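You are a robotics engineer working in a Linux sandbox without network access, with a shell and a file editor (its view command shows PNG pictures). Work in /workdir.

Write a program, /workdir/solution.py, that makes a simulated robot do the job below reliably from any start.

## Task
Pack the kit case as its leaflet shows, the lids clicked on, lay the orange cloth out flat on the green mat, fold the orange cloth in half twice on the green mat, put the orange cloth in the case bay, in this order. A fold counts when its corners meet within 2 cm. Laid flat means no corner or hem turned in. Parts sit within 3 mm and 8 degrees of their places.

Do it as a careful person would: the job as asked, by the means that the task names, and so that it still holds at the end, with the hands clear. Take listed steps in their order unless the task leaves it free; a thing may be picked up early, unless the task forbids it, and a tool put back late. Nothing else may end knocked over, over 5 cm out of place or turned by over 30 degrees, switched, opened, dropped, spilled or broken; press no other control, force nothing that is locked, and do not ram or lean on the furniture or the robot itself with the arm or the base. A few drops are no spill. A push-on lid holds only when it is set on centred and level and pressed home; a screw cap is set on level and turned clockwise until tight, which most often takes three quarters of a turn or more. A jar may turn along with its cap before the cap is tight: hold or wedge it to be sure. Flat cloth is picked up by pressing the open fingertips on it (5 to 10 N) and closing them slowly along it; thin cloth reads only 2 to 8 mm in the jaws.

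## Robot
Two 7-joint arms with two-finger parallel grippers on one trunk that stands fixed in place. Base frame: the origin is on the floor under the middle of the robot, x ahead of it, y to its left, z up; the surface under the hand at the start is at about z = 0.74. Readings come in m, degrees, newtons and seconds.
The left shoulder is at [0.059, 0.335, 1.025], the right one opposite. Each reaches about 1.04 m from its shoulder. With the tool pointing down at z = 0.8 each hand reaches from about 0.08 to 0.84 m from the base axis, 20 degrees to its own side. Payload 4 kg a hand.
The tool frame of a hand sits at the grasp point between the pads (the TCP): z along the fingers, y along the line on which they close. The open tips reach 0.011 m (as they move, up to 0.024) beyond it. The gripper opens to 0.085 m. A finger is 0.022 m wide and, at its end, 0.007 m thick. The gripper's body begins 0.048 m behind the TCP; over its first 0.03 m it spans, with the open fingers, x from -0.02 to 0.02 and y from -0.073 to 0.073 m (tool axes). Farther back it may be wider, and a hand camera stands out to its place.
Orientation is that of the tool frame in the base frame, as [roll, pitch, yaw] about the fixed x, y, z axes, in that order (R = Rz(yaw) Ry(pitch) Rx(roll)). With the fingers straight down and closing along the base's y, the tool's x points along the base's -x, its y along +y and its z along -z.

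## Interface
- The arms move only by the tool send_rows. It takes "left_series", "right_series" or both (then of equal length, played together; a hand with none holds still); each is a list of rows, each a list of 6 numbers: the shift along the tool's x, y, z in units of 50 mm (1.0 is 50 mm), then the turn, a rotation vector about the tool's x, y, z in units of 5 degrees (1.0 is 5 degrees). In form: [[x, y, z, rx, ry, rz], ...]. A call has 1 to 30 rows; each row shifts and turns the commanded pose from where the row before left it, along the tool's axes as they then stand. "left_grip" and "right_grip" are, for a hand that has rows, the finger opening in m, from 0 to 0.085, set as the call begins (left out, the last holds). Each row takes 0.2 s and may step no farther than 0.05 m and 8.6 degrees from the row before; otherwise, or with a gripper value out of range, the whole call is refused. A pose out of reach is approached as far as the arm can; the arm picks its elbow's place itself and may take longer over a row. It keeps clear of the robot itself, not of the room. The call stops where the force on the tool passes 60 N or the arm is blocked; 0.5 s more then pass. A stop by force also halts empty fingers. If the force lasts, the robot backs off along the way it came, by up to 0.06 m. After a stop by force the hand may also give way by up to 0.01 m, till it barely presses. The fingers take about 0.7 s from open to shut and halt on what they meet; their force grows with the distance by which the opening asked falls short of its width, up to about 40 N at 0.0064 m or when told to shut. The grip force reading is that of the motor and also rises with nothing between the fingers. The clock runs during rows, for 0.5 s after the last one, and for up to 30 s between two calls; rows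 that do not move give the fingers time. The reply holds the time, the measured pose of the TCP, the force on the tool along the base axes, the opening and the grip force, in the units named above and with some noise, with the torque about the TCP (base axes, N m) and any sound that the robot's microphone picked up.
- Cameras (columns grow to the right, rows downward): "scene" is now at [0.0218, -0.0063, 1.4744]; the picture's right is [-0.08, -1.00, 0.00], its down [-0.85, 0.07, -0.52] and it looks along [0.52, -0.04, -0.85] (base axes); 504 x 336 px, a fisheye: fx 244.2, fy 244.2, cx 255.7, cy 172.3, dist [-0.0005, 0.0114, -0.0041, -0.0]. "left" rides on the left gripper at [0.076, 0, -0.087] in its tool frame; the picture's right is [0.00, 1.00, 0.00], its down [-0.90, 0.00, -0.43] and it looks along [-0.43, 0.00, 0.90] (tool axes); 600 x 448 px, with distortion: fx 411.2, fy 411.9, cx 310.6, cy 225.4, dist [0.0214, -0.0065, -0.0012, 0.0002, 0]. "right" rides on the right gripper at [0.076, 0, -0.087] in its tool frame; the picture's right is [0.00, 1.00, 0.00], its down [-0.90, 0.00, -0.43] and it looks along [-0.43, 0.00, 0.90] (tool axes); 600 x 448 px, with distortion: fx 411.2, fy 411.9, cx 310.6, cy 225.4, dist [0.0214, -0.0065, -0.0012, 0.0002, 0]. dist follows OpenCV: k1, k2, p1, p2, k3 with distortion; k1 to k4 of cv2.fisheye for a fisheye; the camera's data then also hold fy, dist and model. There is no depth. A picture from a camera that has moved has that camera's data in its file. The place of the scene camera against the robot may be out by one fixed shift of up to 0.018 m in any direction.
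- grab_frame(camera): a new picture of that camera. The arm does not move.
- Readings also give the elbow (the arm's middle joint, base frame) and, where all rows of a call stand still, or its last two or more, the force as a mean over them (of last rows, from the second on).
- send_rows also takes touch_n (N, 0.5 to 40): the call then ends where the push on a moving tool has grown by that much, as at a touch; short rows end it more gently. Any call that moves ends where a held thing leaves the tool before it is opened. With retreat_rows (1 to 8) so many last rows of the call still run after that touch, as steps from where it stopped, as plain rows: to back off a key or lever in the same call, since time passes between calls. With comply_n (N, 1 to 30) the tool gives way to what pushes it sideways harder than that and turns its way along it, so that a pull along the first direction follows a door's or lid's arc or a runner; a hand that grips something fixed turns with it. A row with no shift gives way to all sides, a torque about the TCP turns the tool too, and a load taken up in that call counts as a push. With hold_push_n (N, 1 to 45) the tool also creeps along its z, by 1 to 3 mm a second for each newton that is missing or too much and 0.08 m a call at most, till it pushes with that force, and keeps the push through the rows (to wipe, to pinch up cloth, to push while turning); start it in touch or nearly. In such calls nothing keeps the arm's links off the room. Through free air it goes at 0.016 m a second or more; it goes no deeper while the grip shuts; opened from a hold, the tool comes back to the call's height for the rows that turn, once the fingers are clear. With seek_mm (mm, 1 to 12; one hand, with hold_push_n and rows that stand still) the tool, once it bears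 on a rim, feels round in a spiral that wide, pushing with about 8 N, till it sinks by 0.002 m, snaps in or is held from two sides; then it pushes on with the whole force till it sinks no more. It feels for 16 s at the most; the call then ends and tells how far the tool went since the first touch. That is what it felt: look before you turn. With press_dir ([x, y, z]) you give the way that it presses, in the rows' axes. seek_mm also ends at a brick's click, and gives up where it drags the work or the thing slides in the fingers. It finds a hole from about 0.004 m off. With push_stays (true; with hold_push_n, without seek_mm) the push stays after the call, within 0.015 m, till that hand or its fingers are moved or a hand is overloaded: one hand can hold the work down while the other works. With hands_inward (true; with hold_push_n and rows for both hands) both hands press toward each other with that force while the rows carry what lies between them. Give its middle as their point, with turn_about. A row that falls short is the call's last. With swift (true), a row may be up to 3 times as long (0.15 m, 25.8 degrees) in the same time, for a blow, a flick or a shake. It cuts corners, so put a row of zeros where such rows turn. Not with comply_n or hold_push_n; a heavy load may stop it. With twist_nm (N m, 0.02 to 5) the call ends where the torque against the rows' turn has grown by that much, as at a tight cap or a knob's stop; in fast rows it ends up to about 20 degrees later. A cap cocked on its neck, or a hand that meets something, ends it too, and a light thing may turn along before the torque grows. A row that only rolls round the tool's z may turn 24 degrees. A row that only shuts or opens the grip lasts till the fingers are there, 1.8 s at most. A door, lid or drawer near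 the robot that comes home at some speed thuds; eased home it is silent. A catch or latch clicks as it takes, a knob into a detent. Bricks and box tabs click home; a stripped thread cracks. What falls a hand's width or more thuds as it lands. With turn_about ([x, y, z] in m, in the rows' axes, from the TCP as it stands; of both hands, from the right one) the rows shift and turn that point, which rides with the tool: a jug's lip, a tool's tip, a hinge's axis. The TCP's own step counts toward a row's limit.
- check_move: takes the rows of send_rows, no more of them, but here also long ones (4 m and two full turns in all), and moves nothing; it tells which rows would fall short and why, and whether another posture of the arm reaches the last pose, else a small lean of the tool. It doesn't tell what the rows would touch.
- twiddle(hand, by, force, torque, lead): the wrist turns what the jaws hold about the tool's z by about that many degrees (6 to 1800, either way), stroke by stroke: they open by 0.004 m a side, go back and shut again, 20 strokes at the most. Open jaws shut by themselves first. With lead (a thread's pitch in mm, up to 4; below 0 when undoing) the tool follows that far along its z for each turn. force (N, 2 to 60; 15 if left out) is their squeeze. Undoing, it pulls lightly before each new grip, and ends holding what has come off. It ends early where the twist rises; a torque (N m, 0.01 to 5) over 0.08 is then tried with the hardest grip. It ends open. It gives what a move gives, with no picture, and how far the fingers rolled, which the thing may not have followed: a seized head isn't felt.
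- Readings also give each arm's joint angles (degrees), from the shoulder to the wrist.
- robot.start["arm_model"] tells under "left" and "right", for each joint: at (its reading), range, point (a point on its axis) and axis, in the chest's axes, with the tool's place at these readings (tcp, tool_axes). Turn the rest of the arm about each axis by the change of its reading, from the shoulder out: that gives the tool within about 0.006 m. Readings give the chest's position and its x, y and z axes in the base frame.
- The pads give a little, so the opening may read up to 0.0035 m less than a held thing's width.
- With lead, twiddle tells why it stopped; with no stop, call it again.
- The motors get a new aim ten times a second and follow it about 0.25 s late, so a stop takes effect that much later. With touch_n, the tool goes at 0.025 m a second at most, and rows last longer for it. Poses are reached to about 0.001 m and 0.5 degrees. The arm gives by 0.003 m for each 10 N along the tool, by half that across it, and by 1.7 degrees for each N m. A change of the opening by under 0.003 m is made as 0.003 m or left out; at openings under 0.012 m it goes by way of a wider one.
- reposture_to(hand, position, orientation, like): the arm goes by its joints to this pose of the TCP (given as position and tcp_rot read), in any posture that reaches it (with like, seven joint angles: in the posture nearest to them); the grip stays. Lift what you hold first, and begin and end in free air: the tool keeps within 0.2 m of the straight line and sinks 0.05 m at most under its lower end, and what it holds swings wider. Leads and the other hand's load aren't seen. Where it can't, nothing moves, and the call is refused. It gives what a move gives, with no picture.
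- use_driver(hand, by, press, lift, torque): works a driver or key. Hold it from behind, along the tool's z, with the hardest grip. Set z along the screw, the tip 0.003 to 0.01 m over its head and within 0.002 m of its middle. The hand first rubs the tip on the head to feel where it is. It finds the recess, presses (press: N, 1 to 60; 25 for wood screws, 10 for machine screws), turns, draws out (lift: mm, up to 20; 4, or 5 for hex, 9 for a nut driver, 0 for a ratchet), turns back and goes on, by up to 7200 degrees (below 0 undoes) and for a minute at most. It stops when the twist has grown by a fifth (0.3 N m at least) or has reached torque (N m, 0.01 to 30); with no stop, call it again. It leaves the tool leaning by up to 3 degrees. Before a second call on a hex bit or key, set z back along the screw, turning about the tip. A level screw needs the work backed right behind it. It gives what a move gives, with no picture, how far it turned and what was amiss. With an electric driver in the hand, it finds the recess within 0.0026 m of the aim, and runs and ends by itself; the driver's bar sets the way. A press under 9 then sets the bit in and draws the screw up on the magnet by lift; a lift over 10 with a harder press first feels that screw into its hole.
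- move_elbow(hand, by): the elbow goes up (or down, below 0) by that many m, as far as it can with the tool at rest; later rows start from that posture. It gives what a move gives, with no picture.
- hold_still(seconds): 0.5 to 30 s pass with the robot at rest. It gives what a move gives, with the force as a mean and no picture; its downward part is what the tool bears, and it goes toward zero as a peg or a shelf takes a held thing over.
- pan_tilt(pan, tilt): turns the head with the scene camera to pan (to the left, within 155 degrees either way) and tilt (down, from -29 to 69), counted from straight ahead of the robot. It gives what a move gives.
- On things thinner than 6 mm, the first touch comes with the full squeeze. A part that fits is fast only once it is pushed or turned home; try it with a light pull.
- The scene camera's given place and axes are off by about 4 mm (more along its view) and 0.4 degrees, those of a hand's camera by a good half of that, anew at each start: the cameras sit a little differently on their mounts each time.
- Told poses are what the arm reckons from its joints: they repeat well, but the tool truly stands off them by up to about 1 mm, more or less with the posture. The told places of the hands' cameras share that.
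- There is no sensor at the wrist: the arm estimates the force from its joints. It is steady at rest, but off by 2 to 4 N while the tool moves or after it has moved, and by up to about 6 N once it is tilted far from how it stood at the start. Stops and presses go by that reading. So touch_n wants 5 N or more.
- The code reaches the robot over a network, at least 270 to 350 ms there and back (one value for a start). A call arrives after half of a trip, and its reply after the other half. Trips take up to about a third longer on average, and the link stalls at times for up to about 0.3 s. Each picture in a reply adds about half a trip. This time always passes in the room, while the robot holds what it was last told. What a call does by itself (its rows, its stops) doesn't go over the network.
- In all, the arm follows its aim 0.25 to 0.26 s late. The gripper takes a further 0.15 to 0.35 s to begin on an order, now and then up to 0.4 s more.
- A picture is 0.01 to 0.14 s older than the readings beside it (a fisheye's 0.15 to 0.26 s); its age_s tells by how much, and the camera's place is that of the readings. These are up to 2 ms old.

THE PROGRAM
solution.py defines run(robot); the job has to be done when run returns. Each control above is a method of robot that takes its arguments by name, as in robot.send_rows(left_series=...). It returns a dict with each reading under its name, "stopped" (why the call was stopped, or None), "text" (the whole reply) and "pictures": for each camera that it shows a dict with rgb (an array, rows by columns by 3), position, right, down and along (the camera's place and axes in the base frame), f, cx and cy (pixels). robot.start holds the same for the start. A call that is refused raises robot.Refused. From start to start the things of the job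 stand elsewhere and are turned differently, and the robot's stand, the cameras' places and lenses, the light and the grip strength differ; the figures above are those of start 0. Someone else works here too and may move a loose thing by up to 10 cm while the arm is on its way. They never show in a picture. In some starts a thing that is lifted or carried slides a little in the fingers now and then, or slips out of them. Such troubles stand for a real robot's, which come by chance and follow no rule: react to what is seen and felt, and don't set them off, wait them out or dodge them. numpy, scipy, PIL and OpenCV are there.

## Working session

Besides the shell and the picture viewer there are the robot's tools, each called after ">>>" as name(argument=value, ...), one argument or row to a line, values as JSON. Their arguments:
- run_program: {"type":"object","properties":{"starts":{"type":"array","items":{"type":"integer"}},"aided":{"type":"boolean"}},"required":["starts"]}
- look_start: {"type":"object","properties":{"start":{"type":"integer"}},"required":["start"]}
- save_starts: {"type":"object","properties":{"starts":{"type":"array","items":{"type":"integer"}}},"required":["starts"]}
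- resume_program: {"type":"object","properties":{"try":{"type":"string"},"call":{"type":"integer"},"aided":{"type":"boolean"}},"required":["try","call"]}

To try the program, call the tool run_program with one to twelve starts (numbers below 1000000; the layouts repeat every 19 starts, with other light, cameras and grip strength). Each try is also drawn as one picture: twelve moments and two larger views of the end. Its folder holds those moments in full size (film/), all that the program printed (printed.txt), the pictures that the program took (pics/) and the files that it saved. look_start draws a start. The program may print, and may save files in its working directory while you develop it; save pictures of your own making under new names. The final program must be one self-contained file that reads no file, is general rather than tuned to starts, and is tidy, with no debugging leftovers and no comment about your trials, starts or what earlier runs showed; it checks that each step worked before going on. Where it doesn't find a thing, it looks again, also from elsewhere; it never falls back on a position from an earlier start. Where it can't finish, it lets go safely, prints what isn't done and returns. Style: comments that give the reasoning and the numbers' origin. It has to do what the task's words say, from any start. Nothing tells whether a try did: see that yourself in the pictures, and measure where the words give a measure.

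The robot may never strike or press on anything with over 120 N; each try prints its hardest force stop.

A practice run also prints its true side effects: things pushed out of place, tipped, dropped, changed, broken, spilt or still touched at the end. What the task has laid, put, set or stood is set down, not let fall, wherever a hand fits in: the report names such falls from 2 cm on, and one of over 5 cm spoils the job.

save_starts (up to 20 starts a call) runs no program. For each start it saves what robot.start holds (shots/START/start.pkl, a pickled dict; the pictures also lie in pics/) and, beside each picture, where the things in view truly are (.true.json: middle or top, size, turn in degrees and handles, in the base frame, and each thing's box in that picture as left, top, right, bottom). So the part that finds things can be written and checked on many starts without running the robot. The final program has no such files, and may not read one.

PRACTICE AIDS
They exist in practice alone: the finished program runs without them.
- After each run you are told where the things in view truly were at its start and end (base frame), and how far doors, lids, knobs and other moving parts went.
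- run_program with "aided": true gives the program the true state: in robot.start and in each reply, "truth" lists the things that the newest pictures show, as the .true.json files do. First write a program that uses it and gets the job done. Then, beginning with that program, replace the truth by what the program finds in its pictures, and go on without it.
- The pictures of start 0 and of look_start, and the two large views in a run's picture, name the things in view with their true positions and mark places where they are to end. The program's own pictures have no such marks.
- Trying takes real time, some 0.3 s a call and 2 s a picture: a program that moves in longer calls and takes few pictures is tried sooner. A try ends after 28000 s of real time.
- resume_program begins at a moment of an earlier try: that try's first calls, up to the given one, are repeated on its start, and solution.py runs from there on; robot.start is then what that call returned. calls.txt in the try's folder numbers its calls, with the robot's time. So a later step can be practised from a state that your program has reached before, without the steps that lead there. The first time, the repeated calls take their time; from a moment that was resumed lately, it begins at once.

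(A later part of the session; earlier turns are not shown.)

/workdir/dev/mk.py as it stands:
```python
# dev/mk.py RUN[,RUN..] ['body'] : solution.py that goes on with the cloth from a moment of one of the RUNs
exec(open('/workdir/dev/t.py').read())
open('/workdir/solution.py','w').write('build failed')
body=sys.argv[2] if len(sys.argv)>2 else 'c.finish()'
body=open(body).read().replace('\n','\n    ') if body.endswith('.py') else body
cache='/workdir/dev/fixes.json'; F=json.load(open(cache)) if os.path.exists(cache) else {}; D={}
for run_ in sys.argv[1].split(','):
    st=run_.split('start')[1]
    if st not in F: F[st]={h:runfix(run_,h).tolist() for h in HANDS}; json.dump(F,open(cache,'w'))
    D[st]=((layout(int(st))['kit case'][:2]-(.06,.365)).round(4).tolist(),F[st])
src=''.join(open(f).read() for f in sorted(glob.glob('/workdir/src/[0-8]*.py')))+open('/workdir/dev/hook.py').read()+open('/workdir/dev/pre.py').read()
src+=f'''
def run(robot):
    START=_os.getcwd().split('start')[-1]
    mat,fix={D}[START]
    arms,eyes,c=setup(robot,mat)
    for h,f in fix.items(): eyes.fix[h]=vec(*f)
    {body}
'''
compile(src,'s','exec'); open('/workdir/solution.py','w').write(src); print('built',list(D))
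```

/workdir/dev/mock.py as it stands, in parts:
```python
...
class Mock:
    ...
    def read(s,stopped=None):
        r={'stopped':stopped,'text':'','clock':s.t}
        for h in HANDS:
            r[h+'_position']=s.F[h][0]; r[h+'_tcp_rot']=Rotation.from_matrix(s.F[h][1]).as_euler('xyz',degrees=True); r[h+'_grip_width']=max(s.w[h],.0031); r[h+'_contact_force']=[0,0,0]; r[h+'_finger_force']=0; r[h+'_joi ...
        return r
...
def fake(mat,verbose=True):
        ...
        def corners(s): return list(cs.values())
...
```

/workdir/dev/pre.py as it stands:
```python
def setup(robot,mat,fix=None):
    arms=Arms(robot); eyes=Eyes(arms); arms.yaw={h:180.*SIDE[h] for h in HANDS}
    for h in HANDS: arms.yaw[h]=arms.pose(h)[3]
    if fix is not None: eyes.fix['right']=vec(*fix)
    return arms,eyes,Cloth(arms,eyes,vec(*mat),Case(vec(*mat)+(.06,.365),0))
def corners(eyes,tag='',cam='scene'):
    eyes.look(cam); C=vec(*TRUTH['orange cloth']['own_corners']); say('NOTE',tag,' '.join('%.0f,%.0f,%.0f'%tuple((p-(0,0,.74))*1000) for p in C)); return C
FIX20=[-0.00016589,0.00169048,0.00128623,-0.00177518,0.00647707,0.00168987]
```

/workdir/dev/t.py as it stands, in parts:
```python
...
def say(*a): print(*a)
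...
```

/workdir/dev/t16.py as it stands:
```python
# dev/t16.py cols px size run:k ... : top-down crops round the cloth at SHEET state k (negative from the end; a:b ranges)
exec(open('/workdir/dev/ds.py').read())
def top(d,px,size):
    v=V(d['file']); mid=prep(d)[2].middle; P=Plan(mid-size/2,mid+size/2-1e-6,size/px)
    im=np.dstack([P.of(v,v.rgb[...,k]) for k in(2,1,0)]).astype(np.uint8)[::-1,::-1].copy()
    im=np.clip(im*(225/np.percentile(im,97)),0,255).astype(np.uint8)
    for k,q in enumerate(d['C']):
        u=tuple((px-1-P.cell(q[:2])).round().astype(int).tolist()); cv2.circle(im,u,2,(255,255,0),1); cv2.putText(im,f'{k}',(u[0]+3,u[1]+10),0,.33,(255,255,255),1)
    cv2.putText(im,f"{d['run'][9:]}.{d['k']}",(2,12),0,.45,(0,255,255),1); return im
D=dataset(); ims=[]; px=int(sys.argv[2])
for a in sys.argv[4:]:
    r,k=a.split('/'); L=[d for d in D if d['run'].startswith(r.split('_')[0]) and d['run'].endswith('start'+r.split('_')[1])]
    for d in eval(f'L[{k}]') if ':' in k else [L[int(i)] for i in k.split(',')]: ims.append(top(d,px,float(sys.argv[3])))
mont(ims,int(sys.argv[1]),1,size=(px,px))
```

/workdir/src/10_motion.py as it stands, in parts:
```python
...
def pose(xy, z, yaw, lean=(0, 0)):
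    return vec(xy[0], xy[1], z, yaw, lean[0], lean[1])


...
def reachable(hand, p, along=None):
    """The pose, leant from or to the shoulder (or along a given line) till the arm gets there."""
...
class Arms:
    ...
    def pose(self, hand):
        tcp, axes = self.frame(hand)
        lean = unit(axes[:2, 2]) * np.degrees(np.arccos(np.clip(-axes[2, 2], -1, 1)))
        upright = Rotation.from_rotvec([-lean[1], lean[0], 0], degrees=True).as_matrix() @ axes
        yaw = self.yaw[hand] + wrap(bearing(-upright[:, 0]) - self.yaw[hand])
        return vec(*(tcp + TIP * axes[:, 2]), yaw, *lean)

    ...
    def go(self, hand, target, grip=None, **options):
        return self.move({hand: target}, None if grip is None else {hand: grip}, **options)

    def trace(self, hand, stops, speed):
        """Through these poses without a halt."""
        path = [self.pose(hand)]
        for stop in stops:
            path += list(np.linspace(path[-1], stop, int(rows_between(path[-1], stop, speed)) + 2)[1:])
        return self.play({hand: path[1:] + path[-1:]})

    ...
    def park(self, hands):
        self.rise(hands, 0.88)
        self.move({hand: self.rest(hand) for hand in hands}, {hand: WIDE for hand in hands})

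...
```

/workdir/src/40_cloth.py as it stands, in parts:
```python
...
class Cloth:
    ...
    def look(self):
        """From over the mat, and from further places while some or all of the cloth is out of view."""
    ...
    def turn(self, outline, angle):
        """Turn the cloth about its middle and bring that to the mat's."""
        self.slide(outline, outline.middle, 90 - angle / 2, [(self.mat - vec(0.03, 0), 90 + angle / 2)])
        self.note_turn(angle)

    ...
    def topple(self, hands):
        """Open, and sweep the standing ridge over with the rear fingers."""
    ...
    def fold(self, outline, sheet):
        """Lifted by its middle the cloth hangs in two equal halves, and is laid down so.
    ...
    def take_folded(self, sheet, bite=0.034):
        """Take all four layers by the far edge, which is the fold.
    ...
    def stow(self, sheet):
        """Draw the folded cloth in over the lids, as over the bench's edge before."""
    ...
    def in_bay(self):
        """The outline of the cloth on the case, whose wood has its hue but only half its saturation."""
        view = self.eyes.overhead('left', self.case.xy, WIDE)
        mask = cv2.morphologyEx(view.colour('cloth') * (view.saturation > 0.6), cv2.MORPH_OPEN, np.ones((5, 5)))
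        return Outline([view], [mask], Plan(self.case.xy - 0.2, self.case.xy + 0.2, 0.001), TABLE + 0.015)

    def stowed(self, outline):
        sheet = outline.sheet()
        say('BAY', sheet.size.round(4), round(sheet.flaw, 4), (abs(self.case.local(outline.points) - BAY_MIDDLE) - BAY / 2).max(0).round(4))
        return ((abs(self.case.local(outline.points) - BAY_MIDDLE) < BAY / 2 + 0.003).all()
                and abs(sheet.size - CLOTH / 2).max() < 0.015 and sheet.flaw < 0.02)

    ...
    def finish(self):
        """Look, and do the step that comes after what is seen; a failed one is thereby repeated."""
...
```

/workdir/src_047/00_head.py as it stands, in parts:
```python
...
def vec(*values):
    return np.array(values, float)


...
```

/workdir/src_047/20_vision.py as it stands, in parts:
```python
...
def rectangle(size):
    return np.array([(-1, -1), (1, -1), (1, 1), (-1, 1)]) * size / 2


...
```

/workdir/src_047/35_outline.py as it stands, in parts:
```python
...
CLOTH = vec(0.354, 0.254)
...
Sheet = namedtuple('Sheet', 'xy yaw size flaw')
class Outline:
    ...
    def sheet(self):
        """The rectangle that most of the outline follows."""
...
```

```bash
cd /workdir; cat > dev/z5.py <<'E'
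def state():
    o=c.look(); s=o.sheet(); say('SHEET', round(o.area / CLOTH.prod(), 3), s.xy.round(4), round(s.yaw, 1), s.size.round(4), round(s.flaw, 4)); return o,s
if START!='57': return c.finish()
c.folds=1
o,s=state(); c.turn(o,-90-s.yaw); o,s=state(); c.turn(o,-s.yaw%180); o,s=state()
c.fold(o,s); o,s=state()
for bite in (.034,.046):
    far=s.xy+(s.size[1]/2,0)
    arms.go('right',reachable('right',pose(far+(-.02,-.17),.86,-270,(0,35))))
    arms.go('right',reachable('right',pose(far+(-.02,-.15),.79,-270,(0,35))))
    play=arms.play
    def spy(paths,grips=None,**k):
        r=play(paths,grips,**k)
        if grips and (grips['left']==0 or .012<grips['left']<.03): eyes.look('right')
        return r
    arms.play=spy; c.take_folded(s,bite); arms.play=play
    arms.go('right',reachable('right',pose(far+(-.02,-.24),.86,-270,(0,50)))); corners(eyes,'hang','right')
    arms.park(['right'])
    at=lambda x,z:reachable('left',pose(vec(c.edge+x,mat[1]+.07),z,270))
    arms.go('left',at(-.04,.9)); arms.trace('left',[at(-.04,.79),at(.035,.778),at(.18,.765),at(.197,.753)],.12); c.topple(['left']); o,s=state()
c.stow(s); c.stowed(c.in_bay())
E
python dev/mk.py 042_start57,047_start87 dev/z5.py && python - <<'E'
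import sys; sys.argv=['x']
exec(open('/workdir/dev/mock.py').read().split("if __name__")[0])
for mat in((.535,-.265),(.685,-.065)):
    mat=vec(*mat); m,c=fake(mat)
    class O:
        middle=mat-(.03,0); points=middle+rectangle(CLOTH); chord=lambda s,xy,w:(0.005,.09); halving_line=lambda s,sheet,along:(sheet.xy,along+90)
    c.fold(O(),Sheet(vec(c.edge+.215,mat[1]+.01),1.,CLOTH,0)); c.turn(O(),90); c.fold(O(),Sheet(mat-(.03,0),2,vec(.253,.1755),0)); print('stow'); c.stow(Sheet(vec(c.edge+.15,mat[1]+.07),-89,CLOTH/2,0))
E
```

```text
built ['57', '87']
1 3 12 l 0.500 -0.109 0.890 271 0 0 r34 r 0.506 -0.401 0.890 -269 -0 -0 r89 
2 5 3 l 0.501 -0.144 0.800 271 0 0 r32 r 0.505 -0.366 0.800 -269 -0 -0 r85 
4 8 7 l 0.501 -0.144 0.739 271 0 0 r32 {'touch_n': 5}
5 10 7 r 0.505 -0.366 0.739 -269 -0 -0 r85 {'touch_n': 5}
6 11 3 l 0.501 -0.144 0.739 271 0 0 r32 r 0.505 -0.366 0.739 -269 -0 -0 r85 {'hold_push_n': 9}
GRIP [0.0031, 0.0031]
13 21 7 l 0.501 -0.144 0.947 271 0 0 r32 r 0.505 -0.366 0.947 -269 -0 -0 r85 
14 23 9 l 0.250 -0.124 0.932 270 0 0 r13 r 0.250 -0.346 0.932 -270 -0 -0 r83 
15 26 8 l 0.325 -0.124 0.778 270 0 0 r20 r 0.325 -0.346 0.778 -270 -0 -0 r82 
16 29 9 l 0.522 -0.124 0.765 270 0 0 r35 r 0.522 -0.346 0.765 -270 -0 -0 r81 
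19 33 5 l 0.574 -0.124 0.758 270 0 0 r38 r 0.574 -0.346 0.758 -270 0 -0 r81 
21 39 19 l 0.597 -0.173 0.890 135 4 -9 r168 r 0.420 -0.350 0.890 -225 3 3 r127 
22 40 3 l 0.572 -0.198 0.800 135 2 -7 r169 r 0.445 -0.325 0.800 -225 3 3 r124 
24 43 6 l 0.572 -0.198 0.740 135 1 -6 r169 {'touch_n': 5}
25 45 7 r 0.445 -0.325 0.739 -225 3 3 r124 {'touch_n': 5}
26 47 3 l 0.572 -0.198 0.740 135 1 -6 r169 r 0.445 -0.325 0.739 -225 3 3 r124 {'hold_push_n': 9}
27 50 13 l 0.436 -0.196 0.740 225 3 -3 r70 r 0.567 -0.327 0.740 -135 -3 3 r126 {'hold_push_n': 9}
28 52 5 l 0.436 -0.196 0.820 225 3 -3 r70 r 0.567 -0.327 0.820 -135 -3 3 r126 
29 56 18 l 0.497 -0.162 0.890 272 0 -6 r29 r 0.504 -0.369 0.890 -268 -0 6 r86 
30 58 3 l 0.498 -0.197 0.800 272 0 -6 r28 r 0.503 -0.334 0.800 -268 -0 6 r82 
32 61 7 l 0.498 -0.197 0.739 272 0 -6 r28 {'touch_n': 5}
33 63 7 r 0.503 -0.334 0.739 -268 -0 6 r82 {'touch_n': 5}
34 64 3 l 0.498 -0.197 0.739 272 0 -6 r28 r 0.503 -0.334 0.739 -268 -0 6 r82 {'hold_push_n': 9}
GRIP [0.0031, 0.0031]
41 73 5 l 0.498 -0.197 0.897 272 0 -6 r28 r 0.503 -0.334 0.897 -268 -0 6 r82 
42 76 9 l 0.250 -0.127 0.882 270 0 -6 r12 r 0.250 -0.263 0.882 -270 -0 6 r59 
43 78 7 l 0.325 -0.126 0.778 270 0 -6 r20 r 0.325 -0.263 0.778 -270 0 6 r65 
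44 81 7 l 0.472 -0.127 0.765 270 0 -6 r32 r 0.472 -0.264 0.765 -270 0 6 r70 
47 85 5 l 0.524 -0.126 0.758 270 -0 -6 r35 r 0.524 -0.263 0.758 -270 0 6 r71 
stow
50 91 13 r 0.400 -0.400 1.000 -180 0 0 r159 
52 94 3 l 0.489 -0.194 0.760 271 -2 -0 r28 
53 95 7 l 0.489 -0.194 0.739 271 -2 -0 r28 {'touch_n': 5}
54 97 3 l 0.489 -0.194 0.739 271 -2 -0 r28 {'hold_push_n': 9}
GRIP [0.0031]
65 111 8 l 0.489 -0.194 0.930 271 1 -1 r28 
66 114 10 l 0.450 0.100 0.930 270 -0 0 r49 
67 117 12 l 0.555 0.100 0.815 270 -0 0 r55 
68 120 12 l 0.662 0.100 0.757 270 -0 0 r59 
70 123 4 l 0.672 0.100 0.832 270 -0 0 r59 
1 3 12 l 0.650 0.091 0.890 271 0 0 r57 r 0.656 -0.201 0.890 -269 -0 -0 r68 
2 5 3 l 0.651 0.056 0.800 271 0 0 r54 r 0.655 -0.166 0.800 -269 -0 -0 r65 
4 8 7 l 0.651 0.056 0.739 271 0 0 r54 {'touch_n': 5}
5 10 7 r 0.655 -0.166 0.739 -269 -0 -0 r65 {'touch_n': 5}
6 11 3 l 0.651 0.056 0.739 271 0 0 r54 r 0.655 -0.166 0.739 -269 -0 -0 r65 {'hold_push_n': 9}
GRIP [0.0031, 0.0031]
13 21 7 l 0.651 0.056 0.947 271 0 0 r54 r 0.655 -0.166 0.947 -269 -0 -0 r65 
14 23 9 l 0.400 0.076 0.932 270 0 0 r43 r 0.400 -0.146 0.932 -270 -0 -0 r51 
15 26 8 l 0.475 0.076 0.778 270 0 0 r48 r 0.475 -0.146 0.778 -270 -0 -0 r56 
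16 29 9 l 0.672 0.076 0.765 270 0 0 r57 r 0.672 -0.146 0.765 -270 -0 -0 r63 
19 33 5 l 0.724 0.076 0.758 270 0 -0 r59 r 0.724 -0.146 0.758 -270 -0 -0 r64 
21 39 19 l 0.747 0.027 0.890 135 9 -8 r149 r 0.570 -0.150 0.890 -225 3 3 r105 
22 40 3 l 0.722 0.002 0.800 135 4 -6 r152 r 0.595 -0.125 0.800 -225 3 3 r104 
24 43 7 l 0.722 0.002 0.739 135 3 -6 r152 {'touch_n': 5}
25 45 6 r 0.595 -0.125 0.740 -225 3 3 r104 {'touch_n': 5}
26 47 3 l 0.722 0.002 0.739 135 3 -6 r152 r 0.595 -0.125 0.740 -225 3 3 r104 {'hold_push_n': 9}
27 50 13 l 0.586 0.004 0.740 225 3 -3 r93 r 0.717 -0.127 0.740 -135 -3 3 r143 {'hold_push_n': 9}
28 52 5 l 0.586 0.004 0.820 225 3 -3 r93 r 0.717 -0.127 0.820 -135 -3 3 r143 
29 56 18 l 0.647 0.038 0.890 272 0 -6 r51 r 0.654 -0.169 0.890 -268 -0 6 r66 
30 58 3 l 0.648 0.003 0.800 272 0 -6 r49 r 0.653 -0.134 0.800 -268 -0 6 r63 
32 61 7 l 0.648 0.003 0.739 272 0 -6 r49 {'touch_n': 5}
33 63 7 r 0.653 -0.134 0.739 -268 -0 6 r63 {'touch_n': 5}
34 64 3 l 0.648 0.003 0.739 272 0 -6 r49 r 0.653 -0.134 0.739 -268 -0 6 r63 {'hold_push_n': 9}
GRIP [0.0031, 0.0031]
41 73 5 l 0.648 0.003 0.897 272 0 -6 r49 r 0.653 -0.134 0.897 -268 -0 6 r63 
42 76 9 l 0.400 0.073 0.882 270 0 -6 r43 r 0.400 -0.063 0.882 -270 -0 6 r41 
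43 78 7 l 0.475 0.074 0.778 270 0 -6 r48 r 0.475 -0.063 0.778 -270 -0 6 r47 
44 81 7 l 0.622 0.074 0.765 270 0 -6 r55 r 0.622 -0.064 0.765 -270 -0 6 r54 
47 85 5 l 0.674 0.073 0.758 270 -0 -6 r57 r 0.674 -0.064 0.758 -270 -0 6 r56 
stow
50 91 13 r 0.400 -0.400 1.000 -180 0 0 r159 
52 94 3 l 0.639 0.006 0.760 271 -2 -0 r49 
53 95 7 l 0.639 0.006 0.739 271 -2 -0 r49 {'touch_n': 5}
54 97 3 l 0.639 0.006 0.739 271 -2 -0 r49 {'hold_push_n': 9}
GRIP [0.0031]
65 111 8 l 0.639 0.006 0.930 271 0 0 r49 
66 114 10 l 0.600 0.300 0.930 270 0 0 r76 
67 117 12 l 0.705 0.300 0.815 270 0 0 r77 
68 120 12 l 0.812 0.300 0.757 270 7 -0 r77 
70 123 4 l 0.822 0.300 0.832 270 11 -1 r77 
```

>>> resume_program(
  try="042_start57",
  call=292,
  aided=true,
)

```text
start 57: the program crashed; ended at 794 s after 90 calls; force stops 0; side effects: hk cloth is still touched; picture: runs/048_start57/film.png
truly, at the start (base frame, m): red parts pot middle [0.435, 0.073, 0.761], turned -96.0 degrees; yellow parts pot middle [0.439, 0.249, 0.761], turned -89.0 degrees; blue parts pot middle [0.419, 0.152, 0.761], turned -117.0 degrees; dark pusher middle [0.341, 0.055, 0.768], turned -179.0 degrees; red pot lid middle [0.346, 0.214, 0.748], turned 1.0 degrees; yellow pot lid middle [0.42, -0.093, 0.748], turned -145.0 degrees; blue pot lid middle [0.358, 0.3, 0.748], turned 106.0 degrees; orange cloth middle [0.657, -0.2, 0.758], its own corners [[0.542, -0.182, 0.741], [0.614, -0.3, 0.741], [0.774, -0.268, 0.741], [0.694, -0.141, 0.741]], 33% lying open; green mat top [0.535, -0.215, 0.74], turned -90.0 degrees; case bay top [0.621, 0.15, 0.746], turned -90.0 degrees; kit case middle [0.595, 0.15, 0.755], turned -90.0 degrees; black lock pack middle [0.495, 0.42, 0.748], turned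 -86.0 degrees; red lock pack middle [0.605, 0.42, 0.748], turned -93.0 degrees
truly, at the end (base frame, m): red parts pot middle [0.506, 0.233, 0.767], turned -164.0 degrees; yellow parts pot middle [0.506, 0.173, 0.767], turned 171.0 degrees; blue parts pot middle [0.506, 0.113, 0.767], turned -176.0 degrees; dark pusher middle [0.506, 0.058, 0.774], turned -179.0 degrees; red pot lid middle [0.506, 0.233, 0.79], turned 1.0 degrees; yellow pot lid middle [0.506, 0.173, 0.79], turned -144.0 degrees; blue pot lid middle [0.506, 0.113, 0.79], turned 106.0 degrees; orange cloth middle [0.392, -0.137, 0.75], its own corners [[0.368, -0.24, 0.743], [0.388, -0.215, 0.744], [0.263, -0.121, 0.734], [0.384, -0.156, 0.741]], 29% lying open; green mat top [0.535, -0.215, 0.74], turned -90.0 degrees; case bay top [0.621, 0.149, 0.746], turned -90.0 degrees; kit case middle [0.595, 0.149, 0.755], turned -90.0 degrees; clear case lid middle [0.65, -0.572, 0.751], turned -90.0 degrees; short divider middle [0.767, -0.572, 0.757], turned -90.0 degrees; short divider middle [0.799, -0.572, 0.757], turned -90.0 degrees; divider holder middle [0.815, -0.572, 0.746], turned -90.0 degrees
truly, parts that move: brown mailer right inner wall turns from 90 (shut) to 0 (open) degrees: 0 at the start, 0 to 0 on the way, 0 at the end; brown mailer right front ear turns from 90 (shut) to 0 (open) degrees: -0 at the start, -0 to -0 on the way, -0 at the end; brown mailer right outer wall turns from 90 (shut) to 0 (open) degrees: -0 at the start, -0 to -0 on the way, -0 at the end
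Traceback (most recent call last):
  File "solution.py", line 1659, in run
    arms.play=spy; c.take_folded(s,bite); arms.play=play
                   ~~~~~~~~~~~~~^^^^^^^^
  File "solution.py", line 1529, in take_folded
    arms.play({PACKER: [shifted(arms.pose(PACKER), -way * opening / 10)]}, {PACKER: width})
    ~~~~~~~~~^^^^^^^^^^^^^^^^^^^^^^^^^^^^^^^^^^^^^^^^^^^^^^^^^^^^^^^^^^^^^^^^^^^^^^^^^^^^^^
  File "solution.py", line 1656, in spy
    r=play(paths,grips,**k)
  File "solution.py", line 182, in play
    raise Trouble('a hand fell short of its pose')
<run_path>.Trouble: a hand fell short of its pose
```

>>> resume_program(
  try="047_start87",
  call=262,
  aided=true,
)

```text
start 87: the program crashed; ended at 710 s after 73 calls; force stops 0; side effects: none; picture: runs/049_start87/film.png
truly, at the start (base frame, m): red parts pot middle [0.528, 0.214, 0.761], turned 57.0 degrees; yellow parts pot middle [0.546, 0.348, 0.761], turned -93.0 degrees; blue parts pot middle [0.58, 0.284, 0.761], turned -90.0 degrees; dark pusher middle [0.566, 0.15, 0.768], turned 63.0 degrees; red pot lid middle [0.47, 0.31, 0.748], turned -169.0 degrees; yellow pot lid middle [0.526, 0.034, 0.748], turned 76.0 degrees; blue pot lid middle [0.473, 0.395, 0.748], turned -108.0 degrees; orange cloth middle [0.778, -0.089, 0.761], its own corners [[0.681, -0.073, 0.759], [0.744, -0.186, 0.742], [0.75, -0.146, 0.745], [0.816, 0.002, 0.741]], 22% lying open; green mat top [0.685, -0.115, 0.74], turned -90.0 degrees; case bay top [0.771, 0.25, 0.746], turned -90.0 degrees; kit case middle [0.745, 0.25, 0.755], turned -90.0 degrees; black lock pack middle [0.645, 0.52, 0.748], turned -86.0 degrees
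truly, at the end (base frame, m): red parts pot middle [0.657, 0.335, 0.767], turned 59.0 degrees; yellow parts pot middle [0.657, 0.275, 0.767], turned -160.0 degrees; blue parts pot middle [0.657, 0.215, 0.767], turned -168.0 degrees; dark pusher middle [0.657, 0.159, 0.774], turned 12.0 degrees; red pot lid middle [0.657, 0.335, 0.79], turned -170.0 degrees; yellow pot lid middle [0.657, 0.275, 0.79], turned 75.0 degrees; blue pot lid middle [0.657, 0.215, 0.79], turned -108.0 degrees; orange cloth middle [0.584, -0.032, 0.746], its own corners [[0.534, -0.135, 0.743], [0.543, -0.126, 0.743], [0.475, -0.033, 0.742], [0.474, -0.03, 0.741]], 31% lying open; green mat top [0.685, -0.115, 0.74], turned -90.0 degrees; case bay top [0.771, 0.25, 0.746], turned -90.0 degrees; black lock pack middle [0.645, 0.52, 0.748], turned -86.0 degrees
truly, parts that move: brown mailer right inner wall turns from 90 (shut) to 0 (open) degrees: 0 at the start, 0 to 0 on the way, 0 at the end; brown mailer right outer wall turns from 90 (shut) to 0 (open) degrees: -0 at the start, -0 to -0 on the way, -0 at the end; brown mailer right front ear turns from 90 (shut) to 0 (open) degrees: -0 at the start, -0 to -0 on the way, -0 at the end
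dev stop
```

```bash
cd /workdir; for r in 048_start57 049_start87; do stat -c '%w %y' runs/$r/log.txt; done; python dev/off.py 048 049; grep -E '^(GRIP|TROUBLE|SHEET)' runs/04[89]*/log.txt; tail -8 runs/048_start57/log.txt | cut -c1-330; python dev/t16.py 5 270 0.40 048_57/: 049_87/:
```

```text
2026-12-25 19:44:48.670624856 +0000 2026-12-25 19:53:30.082632626 +0000
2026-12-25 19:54:52.038633847 +0000 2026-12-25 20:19:18.402655697 +0000
048_start57 2 F1 size [259. 179.] flaw 4 0:(1,3,z2) 3:(3,1,z1) 1:(3,-0,z2) 2:(1,7,z1)
048_start57 13 F1 size [255. 177.] flaw 6 0:(1,2,z1) 3:(0,4,z1) 1:(5,-0,z2) 2:(1,5,z1)
048_start57 24 F1 size [256. 178.] flaw 6 0:(-1,2,z2) 3:(-2,3,z1) 1:(4,0,z2) 2:(1,5,z1)
048_start57 47 F2 size [182. 133.] flaw 7 0:(-0,9,z3) 3:(7,2,z4) 1:(5,14,z5) 2:(15,-3,z6)
048_start57 80 F2 size [207. 150.] flaw 64 0:(85,-14,z3) 3:(91,61,z1) 1:(101,15,z5) 2:(-32,62,z-10)
049_start87 40 F1 size [259. 177.] flaw 9 0:(-1,3,z1) 3:(5,4,z1) 1:(8,3,z1) 2:(-2,12,z1)
049_start87 51 F1 size [259. 178.] flaw 11 0:(-1,0,z1) 3:(5,1,z1) 1:(11,2,z1) 2:(0,10,z1)
049_start87 73 F2 size [178. 162.] flaw 36 0:(-4,36,z3) 3:(80,-29,z1) 1:(5,45,z3) 2:(83,-28,z2)
runs/048_start57/log.txt:SHEET 0.516 [ 0.4668 -0.15  ] 3.5 [0.2594 0.1787] 0.0042
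runs/048_start57/log.txt:SHEET 0.504 [ 0.5056 -0.2145] -90.0 [0.2553 0.1768] 0.0055
runs/048_start57/log.txt:SHEET 0.506 [ 0.5042 -0.2146] -0.4 [0.2558 0.1775] 0.0059
runs/048_start57/log.txt:GRIP [0.0033, 0.0104]
runs/048_start57/log.txt:SHEET 0.267 [ 0.4489 -0.1378] 84.6 [0.1816 0.1327] 0.0071
runs/048_start57/log.txt:GRIP [0.0019]
runs/048_start57/log.txt:SHEET 0.293 [ 0.395  -0.1539] -5.4 [0.2071 0.1495] 0.0637
runs/049_start87/log.txt:SHEET 1.003 [ 0.6578 -0.1149] 0.3 [0.3533 0.2552] 0.0073
runs/049_start87/log.txt:SHEET 1.001 [ 0.6593 -0.1112] 0.9 [0.3524 0.2554] 0.0075
runs/049_start87/log.txt:GRIP [0.0024, 0.0024]
runs/049_start87/log.txt:SHEET 0.51 [ 0.6171 -0.0826] 88.7 [0.2591 0.1774] 0.0092
runs/049_start87/log.txt:SHEET 0.511 [ 0.6537 -0.1143] 0.5 [0.2588 0.178 ] 0.0107
runs/049_start87/log.txt:GRIP [0.0038, 0.0109]
runs/049_start87/log.txt:SHEET 0.298 [ 0.5834 -0.0447] 87.0 [0.1776 0.1621] 0.0355
83 l 0.3994 -0.0350 0.8428 332 -0 -2 F -0.2 0.0 0.8 w 0.0522 0.0 q 67 38 34 93 -27 55 -175 t 781.5 488  
84 l 0.3993 -0.0994 0.8197 354 0 -2 F -1.3 -0.1 -0.9 w 0.0522 0.0 q 87 79 101 85 -82 101 -175 t 783.8 490  
85 l 0.4011 -0.0990 0.7592 355 -0 -2 F 0.3 1.2 0.5 w 0.0522 0.0 q 87 84 97 87 -87 97 -174 t 785.2 492  
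86 l 0.3998 -0.1004 0.7411 355 -0 -2 F 0.4 1.4 2.4 w 0.0522 0.6 q 87 85 95 88 -88 95 -174 t 787.2 498 {'touch_n': 5} ["stopped in row 6 (left hand): the force on the tool changed by as much as was asked; the commanded pose now lies on the row's line, as far along as the tool got"]
87 l 0.4001 -0.1014 0.7398 354 -0 -3 F -0.8 1.1 8.0 w 0.0525 1.2 q 87 85 95 88 -88 95 -174 t 788.7 503 {'hold_push_n': 9} 
88 l 0.3992 -0.1069 0.7409 354 -0 -3 F -0.7 0.6 9.1 w 0.0425 2.1 q 87 85 95 87 -88 95 -174 t 790.4 509  
89 l 0.3987 -0.1104 0.7421 354 -0 -3 F -0.3 0.4 10.3 w 0.0314 2.6 q 87 84 93 86 -87 94 -175 t 791.9 516  
90 l 0.3990 -0.1099 0.7437 354 -1 -3 F -0.4 0.5 13.9 w 0.0192 0.8 q 87 84 93 86 -87 94 -175 t 793.5 521  ['left hand out of reach, approached as far as the arm can: row 1 (row 1: joint 7 at its end (1 is at the shoulder); short by 0.007 m and 0.0 degrees)']
```

View /workdir/v/a.png

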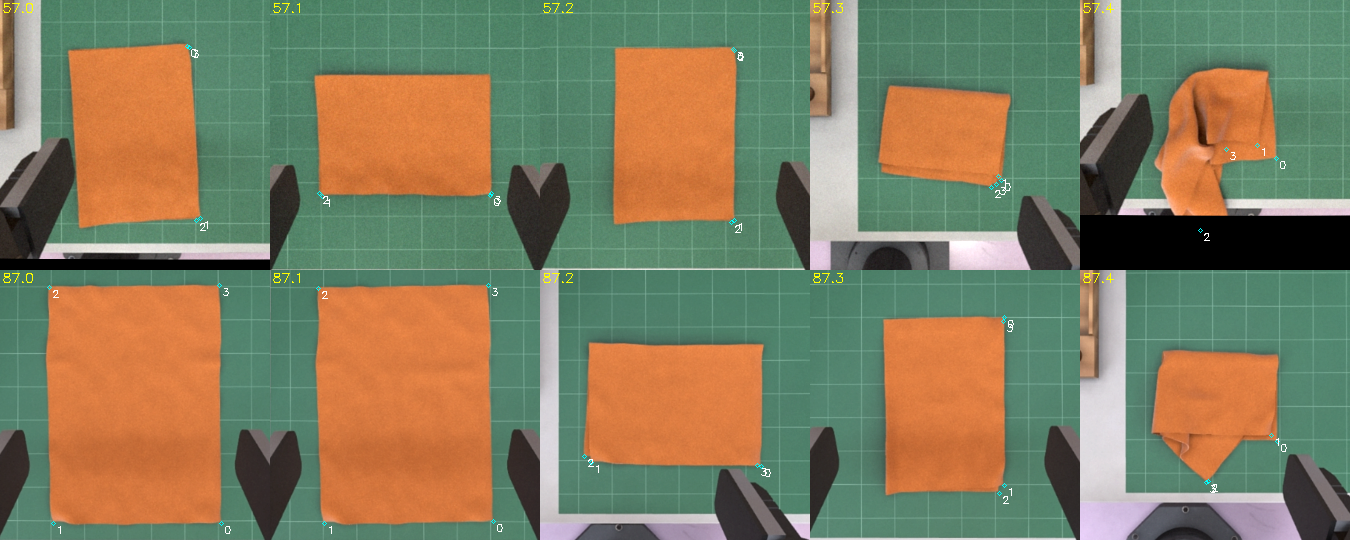

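```bash
cd /workdir; sed -n '/^28 /,/^40 /p' runs/048_start57/log.txt | cut -c1-110; echo; sed -n '/^55 /,/^70 /p' runs/049_start87/log.txt | cut -c1-110; sed -n '/^50 /,/^72 /p' runs/048_start57/log.txt | cut -c1-170; ls runs/048_start57/pics | tail -12; cat dev/mont.py
```

```text
28 l 0.4987 -0.1465 0.7375 271 0 -6 F 0.5 0.3 2.2 w 0.0603 0.3 q 48 58 6 64 -12 52 -128 t 677.4 137 {'touch_n'
29 r 0.5018 -0.2827 0.7384 -269 -0 6 F 1.5 -0.4 2.7 w 0.0599 0.8 q 4 41 4 107 -16 32 -75 t 679.8 148 {'touch_n
30 l 0.4994 -0.1474 0.7371 271 0 -6 F -0.4 1.4 8.1 w 0.0607 2.1 q 48 58 6 64 -12 52 -128 t 681.2 155 {'hold_pu
30 r 0.5017 -0.2827 0.7380 -269 -0 6 F 1.4 -0.3 8.6 w 0.0603 2.1 q 4 41 4 107 -16 32 -75 t 681.2 155 {'hold_pu
31 l 0.4992 -0.1493 0.7429 271 0 -6 F 0.9 -1.5 8.9 w 0.0115 15.9 q 48 58 6 64 -12 53 -128 t 683.9 171 {'hold_p
31 r 0.5019 -0.2828 0.7436 -269 -0 6 F 1.5 0.8 9.6 w 0.0126 24.0 q 4 41 4 107 -16 33 -76 t 683.9 171 {'hold_pu
32 l 0.4992 -0.1493 0.7429 271 0 -6 F 0.8 -1.4 8.5 w 0.0115 15.8 q 48 58 6 64 -12 53 -128 t 685.1 178 {'hold_p
32 r 0.5019 -0.2827 0.7436 -269 -0 6 F 1.5 -0.4 9.5 w 0.0126 23.7 q 5 41 5 107 -16 33 -76 t 685.1 178 {'hold_p
33 l 0.4994 -0.1494 0.7427 271 0 -6 F -0.2 0.1 9.9 w 0.0033 19.6 q 48 58 6 64 -12 53 -128 t 687.2 190  
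33 r 0.5020 -0.2826 0.7437 -269 0 6 F 1.7 0.6 9.4 w 0.0104 43.2 q 4 41 4 107 -16 32 -75 t 687.2 190  
34 l 0.4994 -0.1494 0.7427 271 0 -6 F -0.1 0.2 9.8 w 0.0033 19.8 q 48 58 6 64 -12 53 -128 t 688.5 196  
34 r 0.5020 -0.2826 0.7437 -269 0 6 F 1.6 0.6 9.6 w 0.0104 42.7 q 4 41 4 107 -16 32 -75 t 688.5 196  
35 l 0.4984 -0.1466 0.7500 271 0 -6 F 0.4 0.7 0.7 w 0.0033 19.6 q 48 57 7 64 -12 54 -128 t 689.7 203  
35 r 0.5015 -0.2827 0.7537 -269 -0 6 F 1.5 -0.7 -0.9 w 0.0104 42.7 q 4 39 4 107 -16 34 -75 t 689.7 203  
GRIP [0.0033, 0.0104]
36 l 0.4996 -0.1462 0.8968 271 0 -6 F -0.5 0.7 -0.9 w 0.0033 19.9 q 48 48 8 54 -11 72 -131 t 691.6 212  
36 r 0.5003 -0.2826 0.8971 -269 -0 6 F 0.0 0.8 0.8 w 0.0104 42.8 q 8 25 9 98 -11 57 -82 t 691.6 212  
37 l 0.2493 -0.0769 0.8838 270 -0 -6 F 1.0 -0.6 -0.1 w 0.0033 19.8 q 68 23 8 104 -9 46 -145 t 694.2 225  
37 r 0.2497 -0.2146 0.8814 -270 0 6 F 0.8 -0.1 1.2 w 0.0104 43.5 q 25 0 2 138 -8 40 -106 t 694.2 225  
38 l 0.3248 -0.0765 0.7773 270 -0 -6 F 0.0 -0.3 -0.4 w 0.0033 20.1 q 57 38 4 103 -11 34 -135 t 696.5 236  
38 r 0.3250 -0.2135 0.7776 -270 -0 6 F -0.1 -0.2 0.9 w 0.0104 42.8 q 14 24 -2 136 -16 18 -91 t 696.5 236  
39 l 0.4719 -0.0759 0.7650 270 0 -6 F -0.1 -1.7 0.7 w 0.0033 19.6 q 43 48 3 82 -9 45 -124 t 698.8 248  
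39 r 0.4720 -0.2133 0.7652 -270 0 6 F 0.7 -0.1 -0.4 w 0.0104 42.8 q 11 36 0 111 -11 31 -91 t 698.8 248  
40 l 0.4875 -0.0765 0.7535 270 -0 -6 F 0.2 1.0 1.9 w 0.0033 20.1 q 42 51 3 79 -10 46 -124 t 700.2 255  

55 l 0.6486 -0.0455 0.7375 271 0 -6 F -0.6 -0.3 1.9 w 0.0605 0.9 q 34 67 14 45 -19 66 -112 t 673.8 1335 {'touc
56 r 0.6503 -0.1826 0.7373 -269 -0 6 F 0.0 -0.2 1.4 w 0.0605 0.2 q 16 56 12 71 -20 53 -86 t 676.2 1340 {'touch
57 l 0.6496 -0.0463 0.7374 271 0 -6 F -0.3 1.4 8.1 w 0.0609 1.4 q 34 67 14 44 -19 66 -112 t 677.6 1344 {'hold_
57 r 0.6507 -0.1823 0.7368 -269 -0 6 F -1.2 -1.0 8.5 w 0.0609 2.5 q 16 56 12 70 -20 53 -86 t 677.6 1344 {'hold
58 l 0.6499 -0.0484 0.7429 271 0 -6 F -0.1 -0.2 9.0 w 0.0091 1.3 q 34 67 14 44 -19 66 -112 t 681.3 1360 {'hold
58 r 0.6518 -0.1821 0.7424 -269 0 6 F -2.6 1.0 9.2 w 0.0123 21.3 q 16 56 12 70 -20 54 -87 t 681.3 1360 {'hold_
59 l 0.6499 -0.0483 0.7428 271 0 -6 F -0.1 -0.2 9.0 w 0.0091 1.4 q 34 67 14 44 -19 66 -112 t 682.6 1365 {'hold
59 r 0.6518 -0.1821 0.7424 -269 0 6 F -2.6 1.0 9.2 w 0.0123 20.8 q 16 56 12 70 -20 54 -87 t 682.6 1365 {'hold_
60 l 0.6499 -0.0482 0.7427 270 0 -6 F -0.4 0.5 8.5 w 0.0038 38.2 q 34 67 14 44 -19 66 -112 t 684.8 1375  
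60 r 0.6519 -0.1821 0.7424 -269 0 6 F -1.2 0.8 8.7 w 0.0109 37.9 q 16 56 12 70 -20 54 -87 t 684.8 1375  
61 l 0.6491 -0.0460 0.7500 270 0 -6 F 0.5 -0.4 -0.3 w 0.0038 37.8 q 34 66 14 44 -19 67 -112 t 686.1 1381  
61 r 0.6500 -0.1831 0.7502 -269 -0 6 F -1.0 -0.5 -1.0 w 0.0109 37.5 q 16 55 12 70 -20 55 -87 t 686.1 1381  
GRIP [0.0038, 0.0109]
62 l 0.6489 -0.0453 0.8970 270 0 -6 F 0.4 -0.4 -0.8 w 0.0038 38.1 q 33 60 15 31 -18 87 -116 t 688.1 1391  
62 r 0.6502 -0.1822 0.8975 -270 0 6 F 0.2 -0.1 0.0 w 0.0109 37.3 q 17 45 14 61 -17 73 -91 t 688.1 1391  
63 l 0.3991 0.0222 0.8810 271 0 -6 F 0.2 0.9 0.2 w 0.0035 37.8 q 49 26 15 101 -14 50 -117 t 690.8 1405  
63 r 0.3989 -0.1147 0.8819 -270 0 6 F -0.6 -0.2 -0.2 w 0.0109 38.0 q 39 20 14 110 -13 47 -106 t 690.8 1405  
64 l 0.4739 0.0227 0.7770 270 -0 -6 F 0.1 -1.3 0.2 w 0.0035 37.7 q 40 42 11 95 -20 41 -106 t 693.1 1419  
64 r 0.4756 -0.1134 0.7774 -270 -0 6 F -1.3 0.7 -0.6 w 0.0109 38.0 q 30 38 10 103 -20 38 -96 t 693.1 1419  
65 l 0.6221 0.0235 0.7648 270 -0 -6 F -1.4 0.0 0.7 w 0.0035 38.0 q 31 57 13 63 -19 59 -104 t 695.4 1435  
65 r 0.6223 -0.1147 0.7654 -270 0 6 F -1.4 -0.9 -0.8 w 0.0109 37.9 q 24 52 12 73 -19 54 -95 t 695.4 1435  
66 l 0.6374 0.0233 0.7538 270 0 -6 F -0.6 -0.6 0.7 w 0.0038 37.8 q 31 59 13 59 -19 59 -104 t 696.7 1440  
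66 r 0.6362 -0.1131 0.7524 -270 -0 6 F 0.2 -0.8 -0.2 w 0.0109 37.8 q 23 55 12 69 -19 55 -95 t 696.7 1440  
67 l 0.6371 0.0234 0.7539 270 0 -6 F -0.6 -0.4 -0.6 w 0.0347 0.1 q 31 59 13 59 -19 60 -104 t 698.5 1446  
67 r 0.6362 -0.1132 0.7527 -270 -0 6 F 0.1 -0.9 -0.1 w 0.0347 0.1 q 23 55 12 69 -19 55 -95 t 698.5 1446  
68 l 0.6742 0.0237 0.7585 270 0 -6 F -0.6 0.4 1.6 w 0.0347 0.0 q 28 64 14 47 -19 67 -105 t 700.6 1453  
68 r 0.6727 -0.1134 0.7577 -270 -0 6 F -1.2 0.2 -1.0 w 0.0347 0.1 q 21 59 13 58 -19 62 -96 t 700.6 1453  
69 l 0.6743 0.0239 0.8205 270 0 -6 F -0.1 -0.4 0.2 w 0.0347 0.0 q 28 60 14 44 -18 74 -107 t 701.8 1455  
69 r 0.6731 -0.1136 0.8215 -270 -0 6 F -0.1 -0.8 -0.7 w 0.0347 0.0 q 22 55 14 55 -18 69 -97 t 701.8 1455  
70 l 0.3997 0.3999 0.9990 180 0 -0 F 0.9 -0.7 -0.1 w 0.0851 0.1 q -8 6 4 103 0 69 12 t 706.0 1459  
50 l 0.5017 -0.1438 0.8211 265 -2 0 F 0.8 1.1 0.9 w 0.0403 0.2 q 51 58 14 49 -13 75 -124 t 722.7 291  
51 l 0.5007 -0.1429 0.7595 264 -2 -0 F -0.4 1.8 0.9 w 0.0403 0.0 q 51 61 13 54 -14 66 -123 t 724.1 293  
52 l 0.5013 -0.1431 0.7410 264 -2 -0 F -1.4 1.3 2.3 w 0.0403 0.3 q 51 62 13 54 -14 64 -123 t 726.2 299 {'touch_n': 5} ["stopped in row 6 (left hand): the force on the too
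53 l 0.5014 -0.1432 0.7402 264 -2 0 F -0.7 2.0 7.7 w 0.0407 1.0 q 51 63 13 53 -14 66 -123 t 727.7 304 {'hold_push_n': 9} 
54 l 0.4974 -0.1428 0.7412 264 -2 -0 F -0.4 2.5 9.3 w 0.0318 1.1 q 51 62 13 54 -15 65 -123 t 729.2 309  
55 l 0.4942 -0.1429 0.7422 264 -2 -0 F -1.2 2.5 10.2 w 0.0229 2.6 q 52 62 13 56 -14 64 -123 t 730.8 316  
56 pic right 398_right [[0.386, -0.225, 0.742], [0.393, -0.22, 0.745], [0.376, -0.209, 0.746], [0.38, -0.217, 0.744]] 0.26 0.766
57 l 0.4909 -0.1434 0.7425 264 -2 -0 F 0.7 2.3 11.3 w 0.0137 3.9 q 52 61 13 57 -15 63 -123 t 732.9 328  
58 pic right 400_right [[0.387, -0.225, 0.742], [0.397, -0.22, 0.745], [0.377, -0.209, 0.745], [0.381, -0.218, 0.744]] 0.25 0.772
59 l 0.4870 -0.1432 0.7426 264 -2 -0 F 0.9 0.2 10.1 w 0.0067 5.7 q 52 61 13 58 -15 63 -123 t 734.8 338  
60 l 0.4840 -0.1424 0.7427 264 -2 -0 F 1.5 1.3 11.1 w 0.0067 5.4 q 52 60 13 59 -15 62 -123 t 735.9 343  
61 pic right 403_right [[0.386, -0.226, 0.742], [0.395, -0.22, 0.747], [0.375, -0.209, 0.745], [0.38, -0.219, 0.744]] 0.24 0.774
62 l 0.4839 -0.1424 0.7427 264 -2 -0 F 1.7 1.3 10.9 w 0.0067 5.3 q 52 60 13 59 -15 62 -123 t 737.6 354  
63 pic right 405_right
64 l 0.4839 -0.1424 0.7427 264 -2 -0 F 1.5 1.3 10.8 w 0.0067 5.5 q 52 60 13 59 -15 62 -123 t 739.4 364  
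65 l 0.4839 -0.1424 0.7427 264 -2 -0 F 1.6 1.3 10.9 w 0.0067 5.6 q 52 60 13 59 -15 62 -123 t 740.6 371  
66 l 0.4839 -0.1424 0.7427 264 -2 -0 F 1.6 1.4 10.8 w 0.0067 5.6 q 52 60 13 59 -15 62 -123 t 741.8 378  
67 l 0.4807 -0.1408 0.7502 265 -2 -0 F 0.5 1.7 1.0 w 0.0019 40.7 q 53 60 13 59 -15 63 -124 t 743.6 389  
68 pic right 410_right [[0.367, -0.223, 0.742], [0.381, -0.218, 0.745], [0.356, -0.206, 0.745], [0.36, -0.216, 0.744]] 0.25 0.764
GRIP [0.0019]
69 l 0.5004 -0.1430 0.9298 264 -0 -0 F 0.1 0.0 0.7 w 0.0019 41.1 q 52 52 15 41 -12 86 -125 t 746.5 404  
70 r 0.4952 -0.3781 0.8608 -270 0 50 F 1.3 0.1 3.4 w 0.0851 0.0 q -35 48 0 88 -39 80 -34 t 748.1 411  
71 pic right 413_right [[0.536, -0.21, 0.798], [0.492, -0.195, 0.82], [0.441, -0.168, 0.741], [0.461, -0.178, 0.741]] 0.13 0.943
NOTE hang 536,-210,58 492,-195,80 441,-168,1 461,-178,1
72 r 0.4950 -0.3781 0.8792 -270 0 50 F 2.2 -1.9 2.4 w 0.0851 0.0 q -35 46 0 88 -39 81 -36 t 749.6 418  
400_right.json
400_right.png
403_right.json
403_right.png
405_right.json
405_right.png
410_right.json
410_right.png
413_right.json
413_right.png
423_right.json
423_right.png
import cv2,numpy as np,sys,glob
def mont(files,cols,scale=1,out='/workdir/v/a.png',crop=None,size=(600,448)):
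    ims=[]
    for f in files:
        im=cv2.imread(f) if isinstance(f,str) else f
        if crop and im.shape[:2]==(448,600): im=im[crop[1]:crop[3],crop[0]:crop[2]]
        if im.shape[:2]==(336,504): im=im[20:260,100:420]
        s=size if not crop else (crop[2]-crop[0],crop[3]-crop[1])
        im=cv2.resize(im,(int(s[0]*scale),int(s[1]*scale)),interpolation=cv2.INTER_AREA if scale<1 else cv2.INTER_CUBIC)
        if isinstance(f,str): cv2.putText(im,f.split('_start')[-1].replace('/pics/',' ').replace('.png',''),(3,14),0,.5,(0,255,255),1)
        ims.append(im)
    while len(ims)%cols: ims.append(ims[0]*0)
    cv2.imwrite(out,np.vstack([np.hstack(ims[i:i+cols]) for i in range(0,len(ims),cols)]))
if __name__=='__main__':
    fs=[f for g in sys.argv[3:] for f in sorted(glob.glob(g))]
    mont(fs,int(sys.argv[1]),float(sys.argv[2])); print(len(fs))
```

```bash
cd /workdir; P=runs/048_start57/pics; python dev/mont.py 3 0.75 $P/398_right.png $P/400_right.png $P/403_right.png $P/405_right.png $P/410_right.png $P/413_right.png
```

```text
6
```

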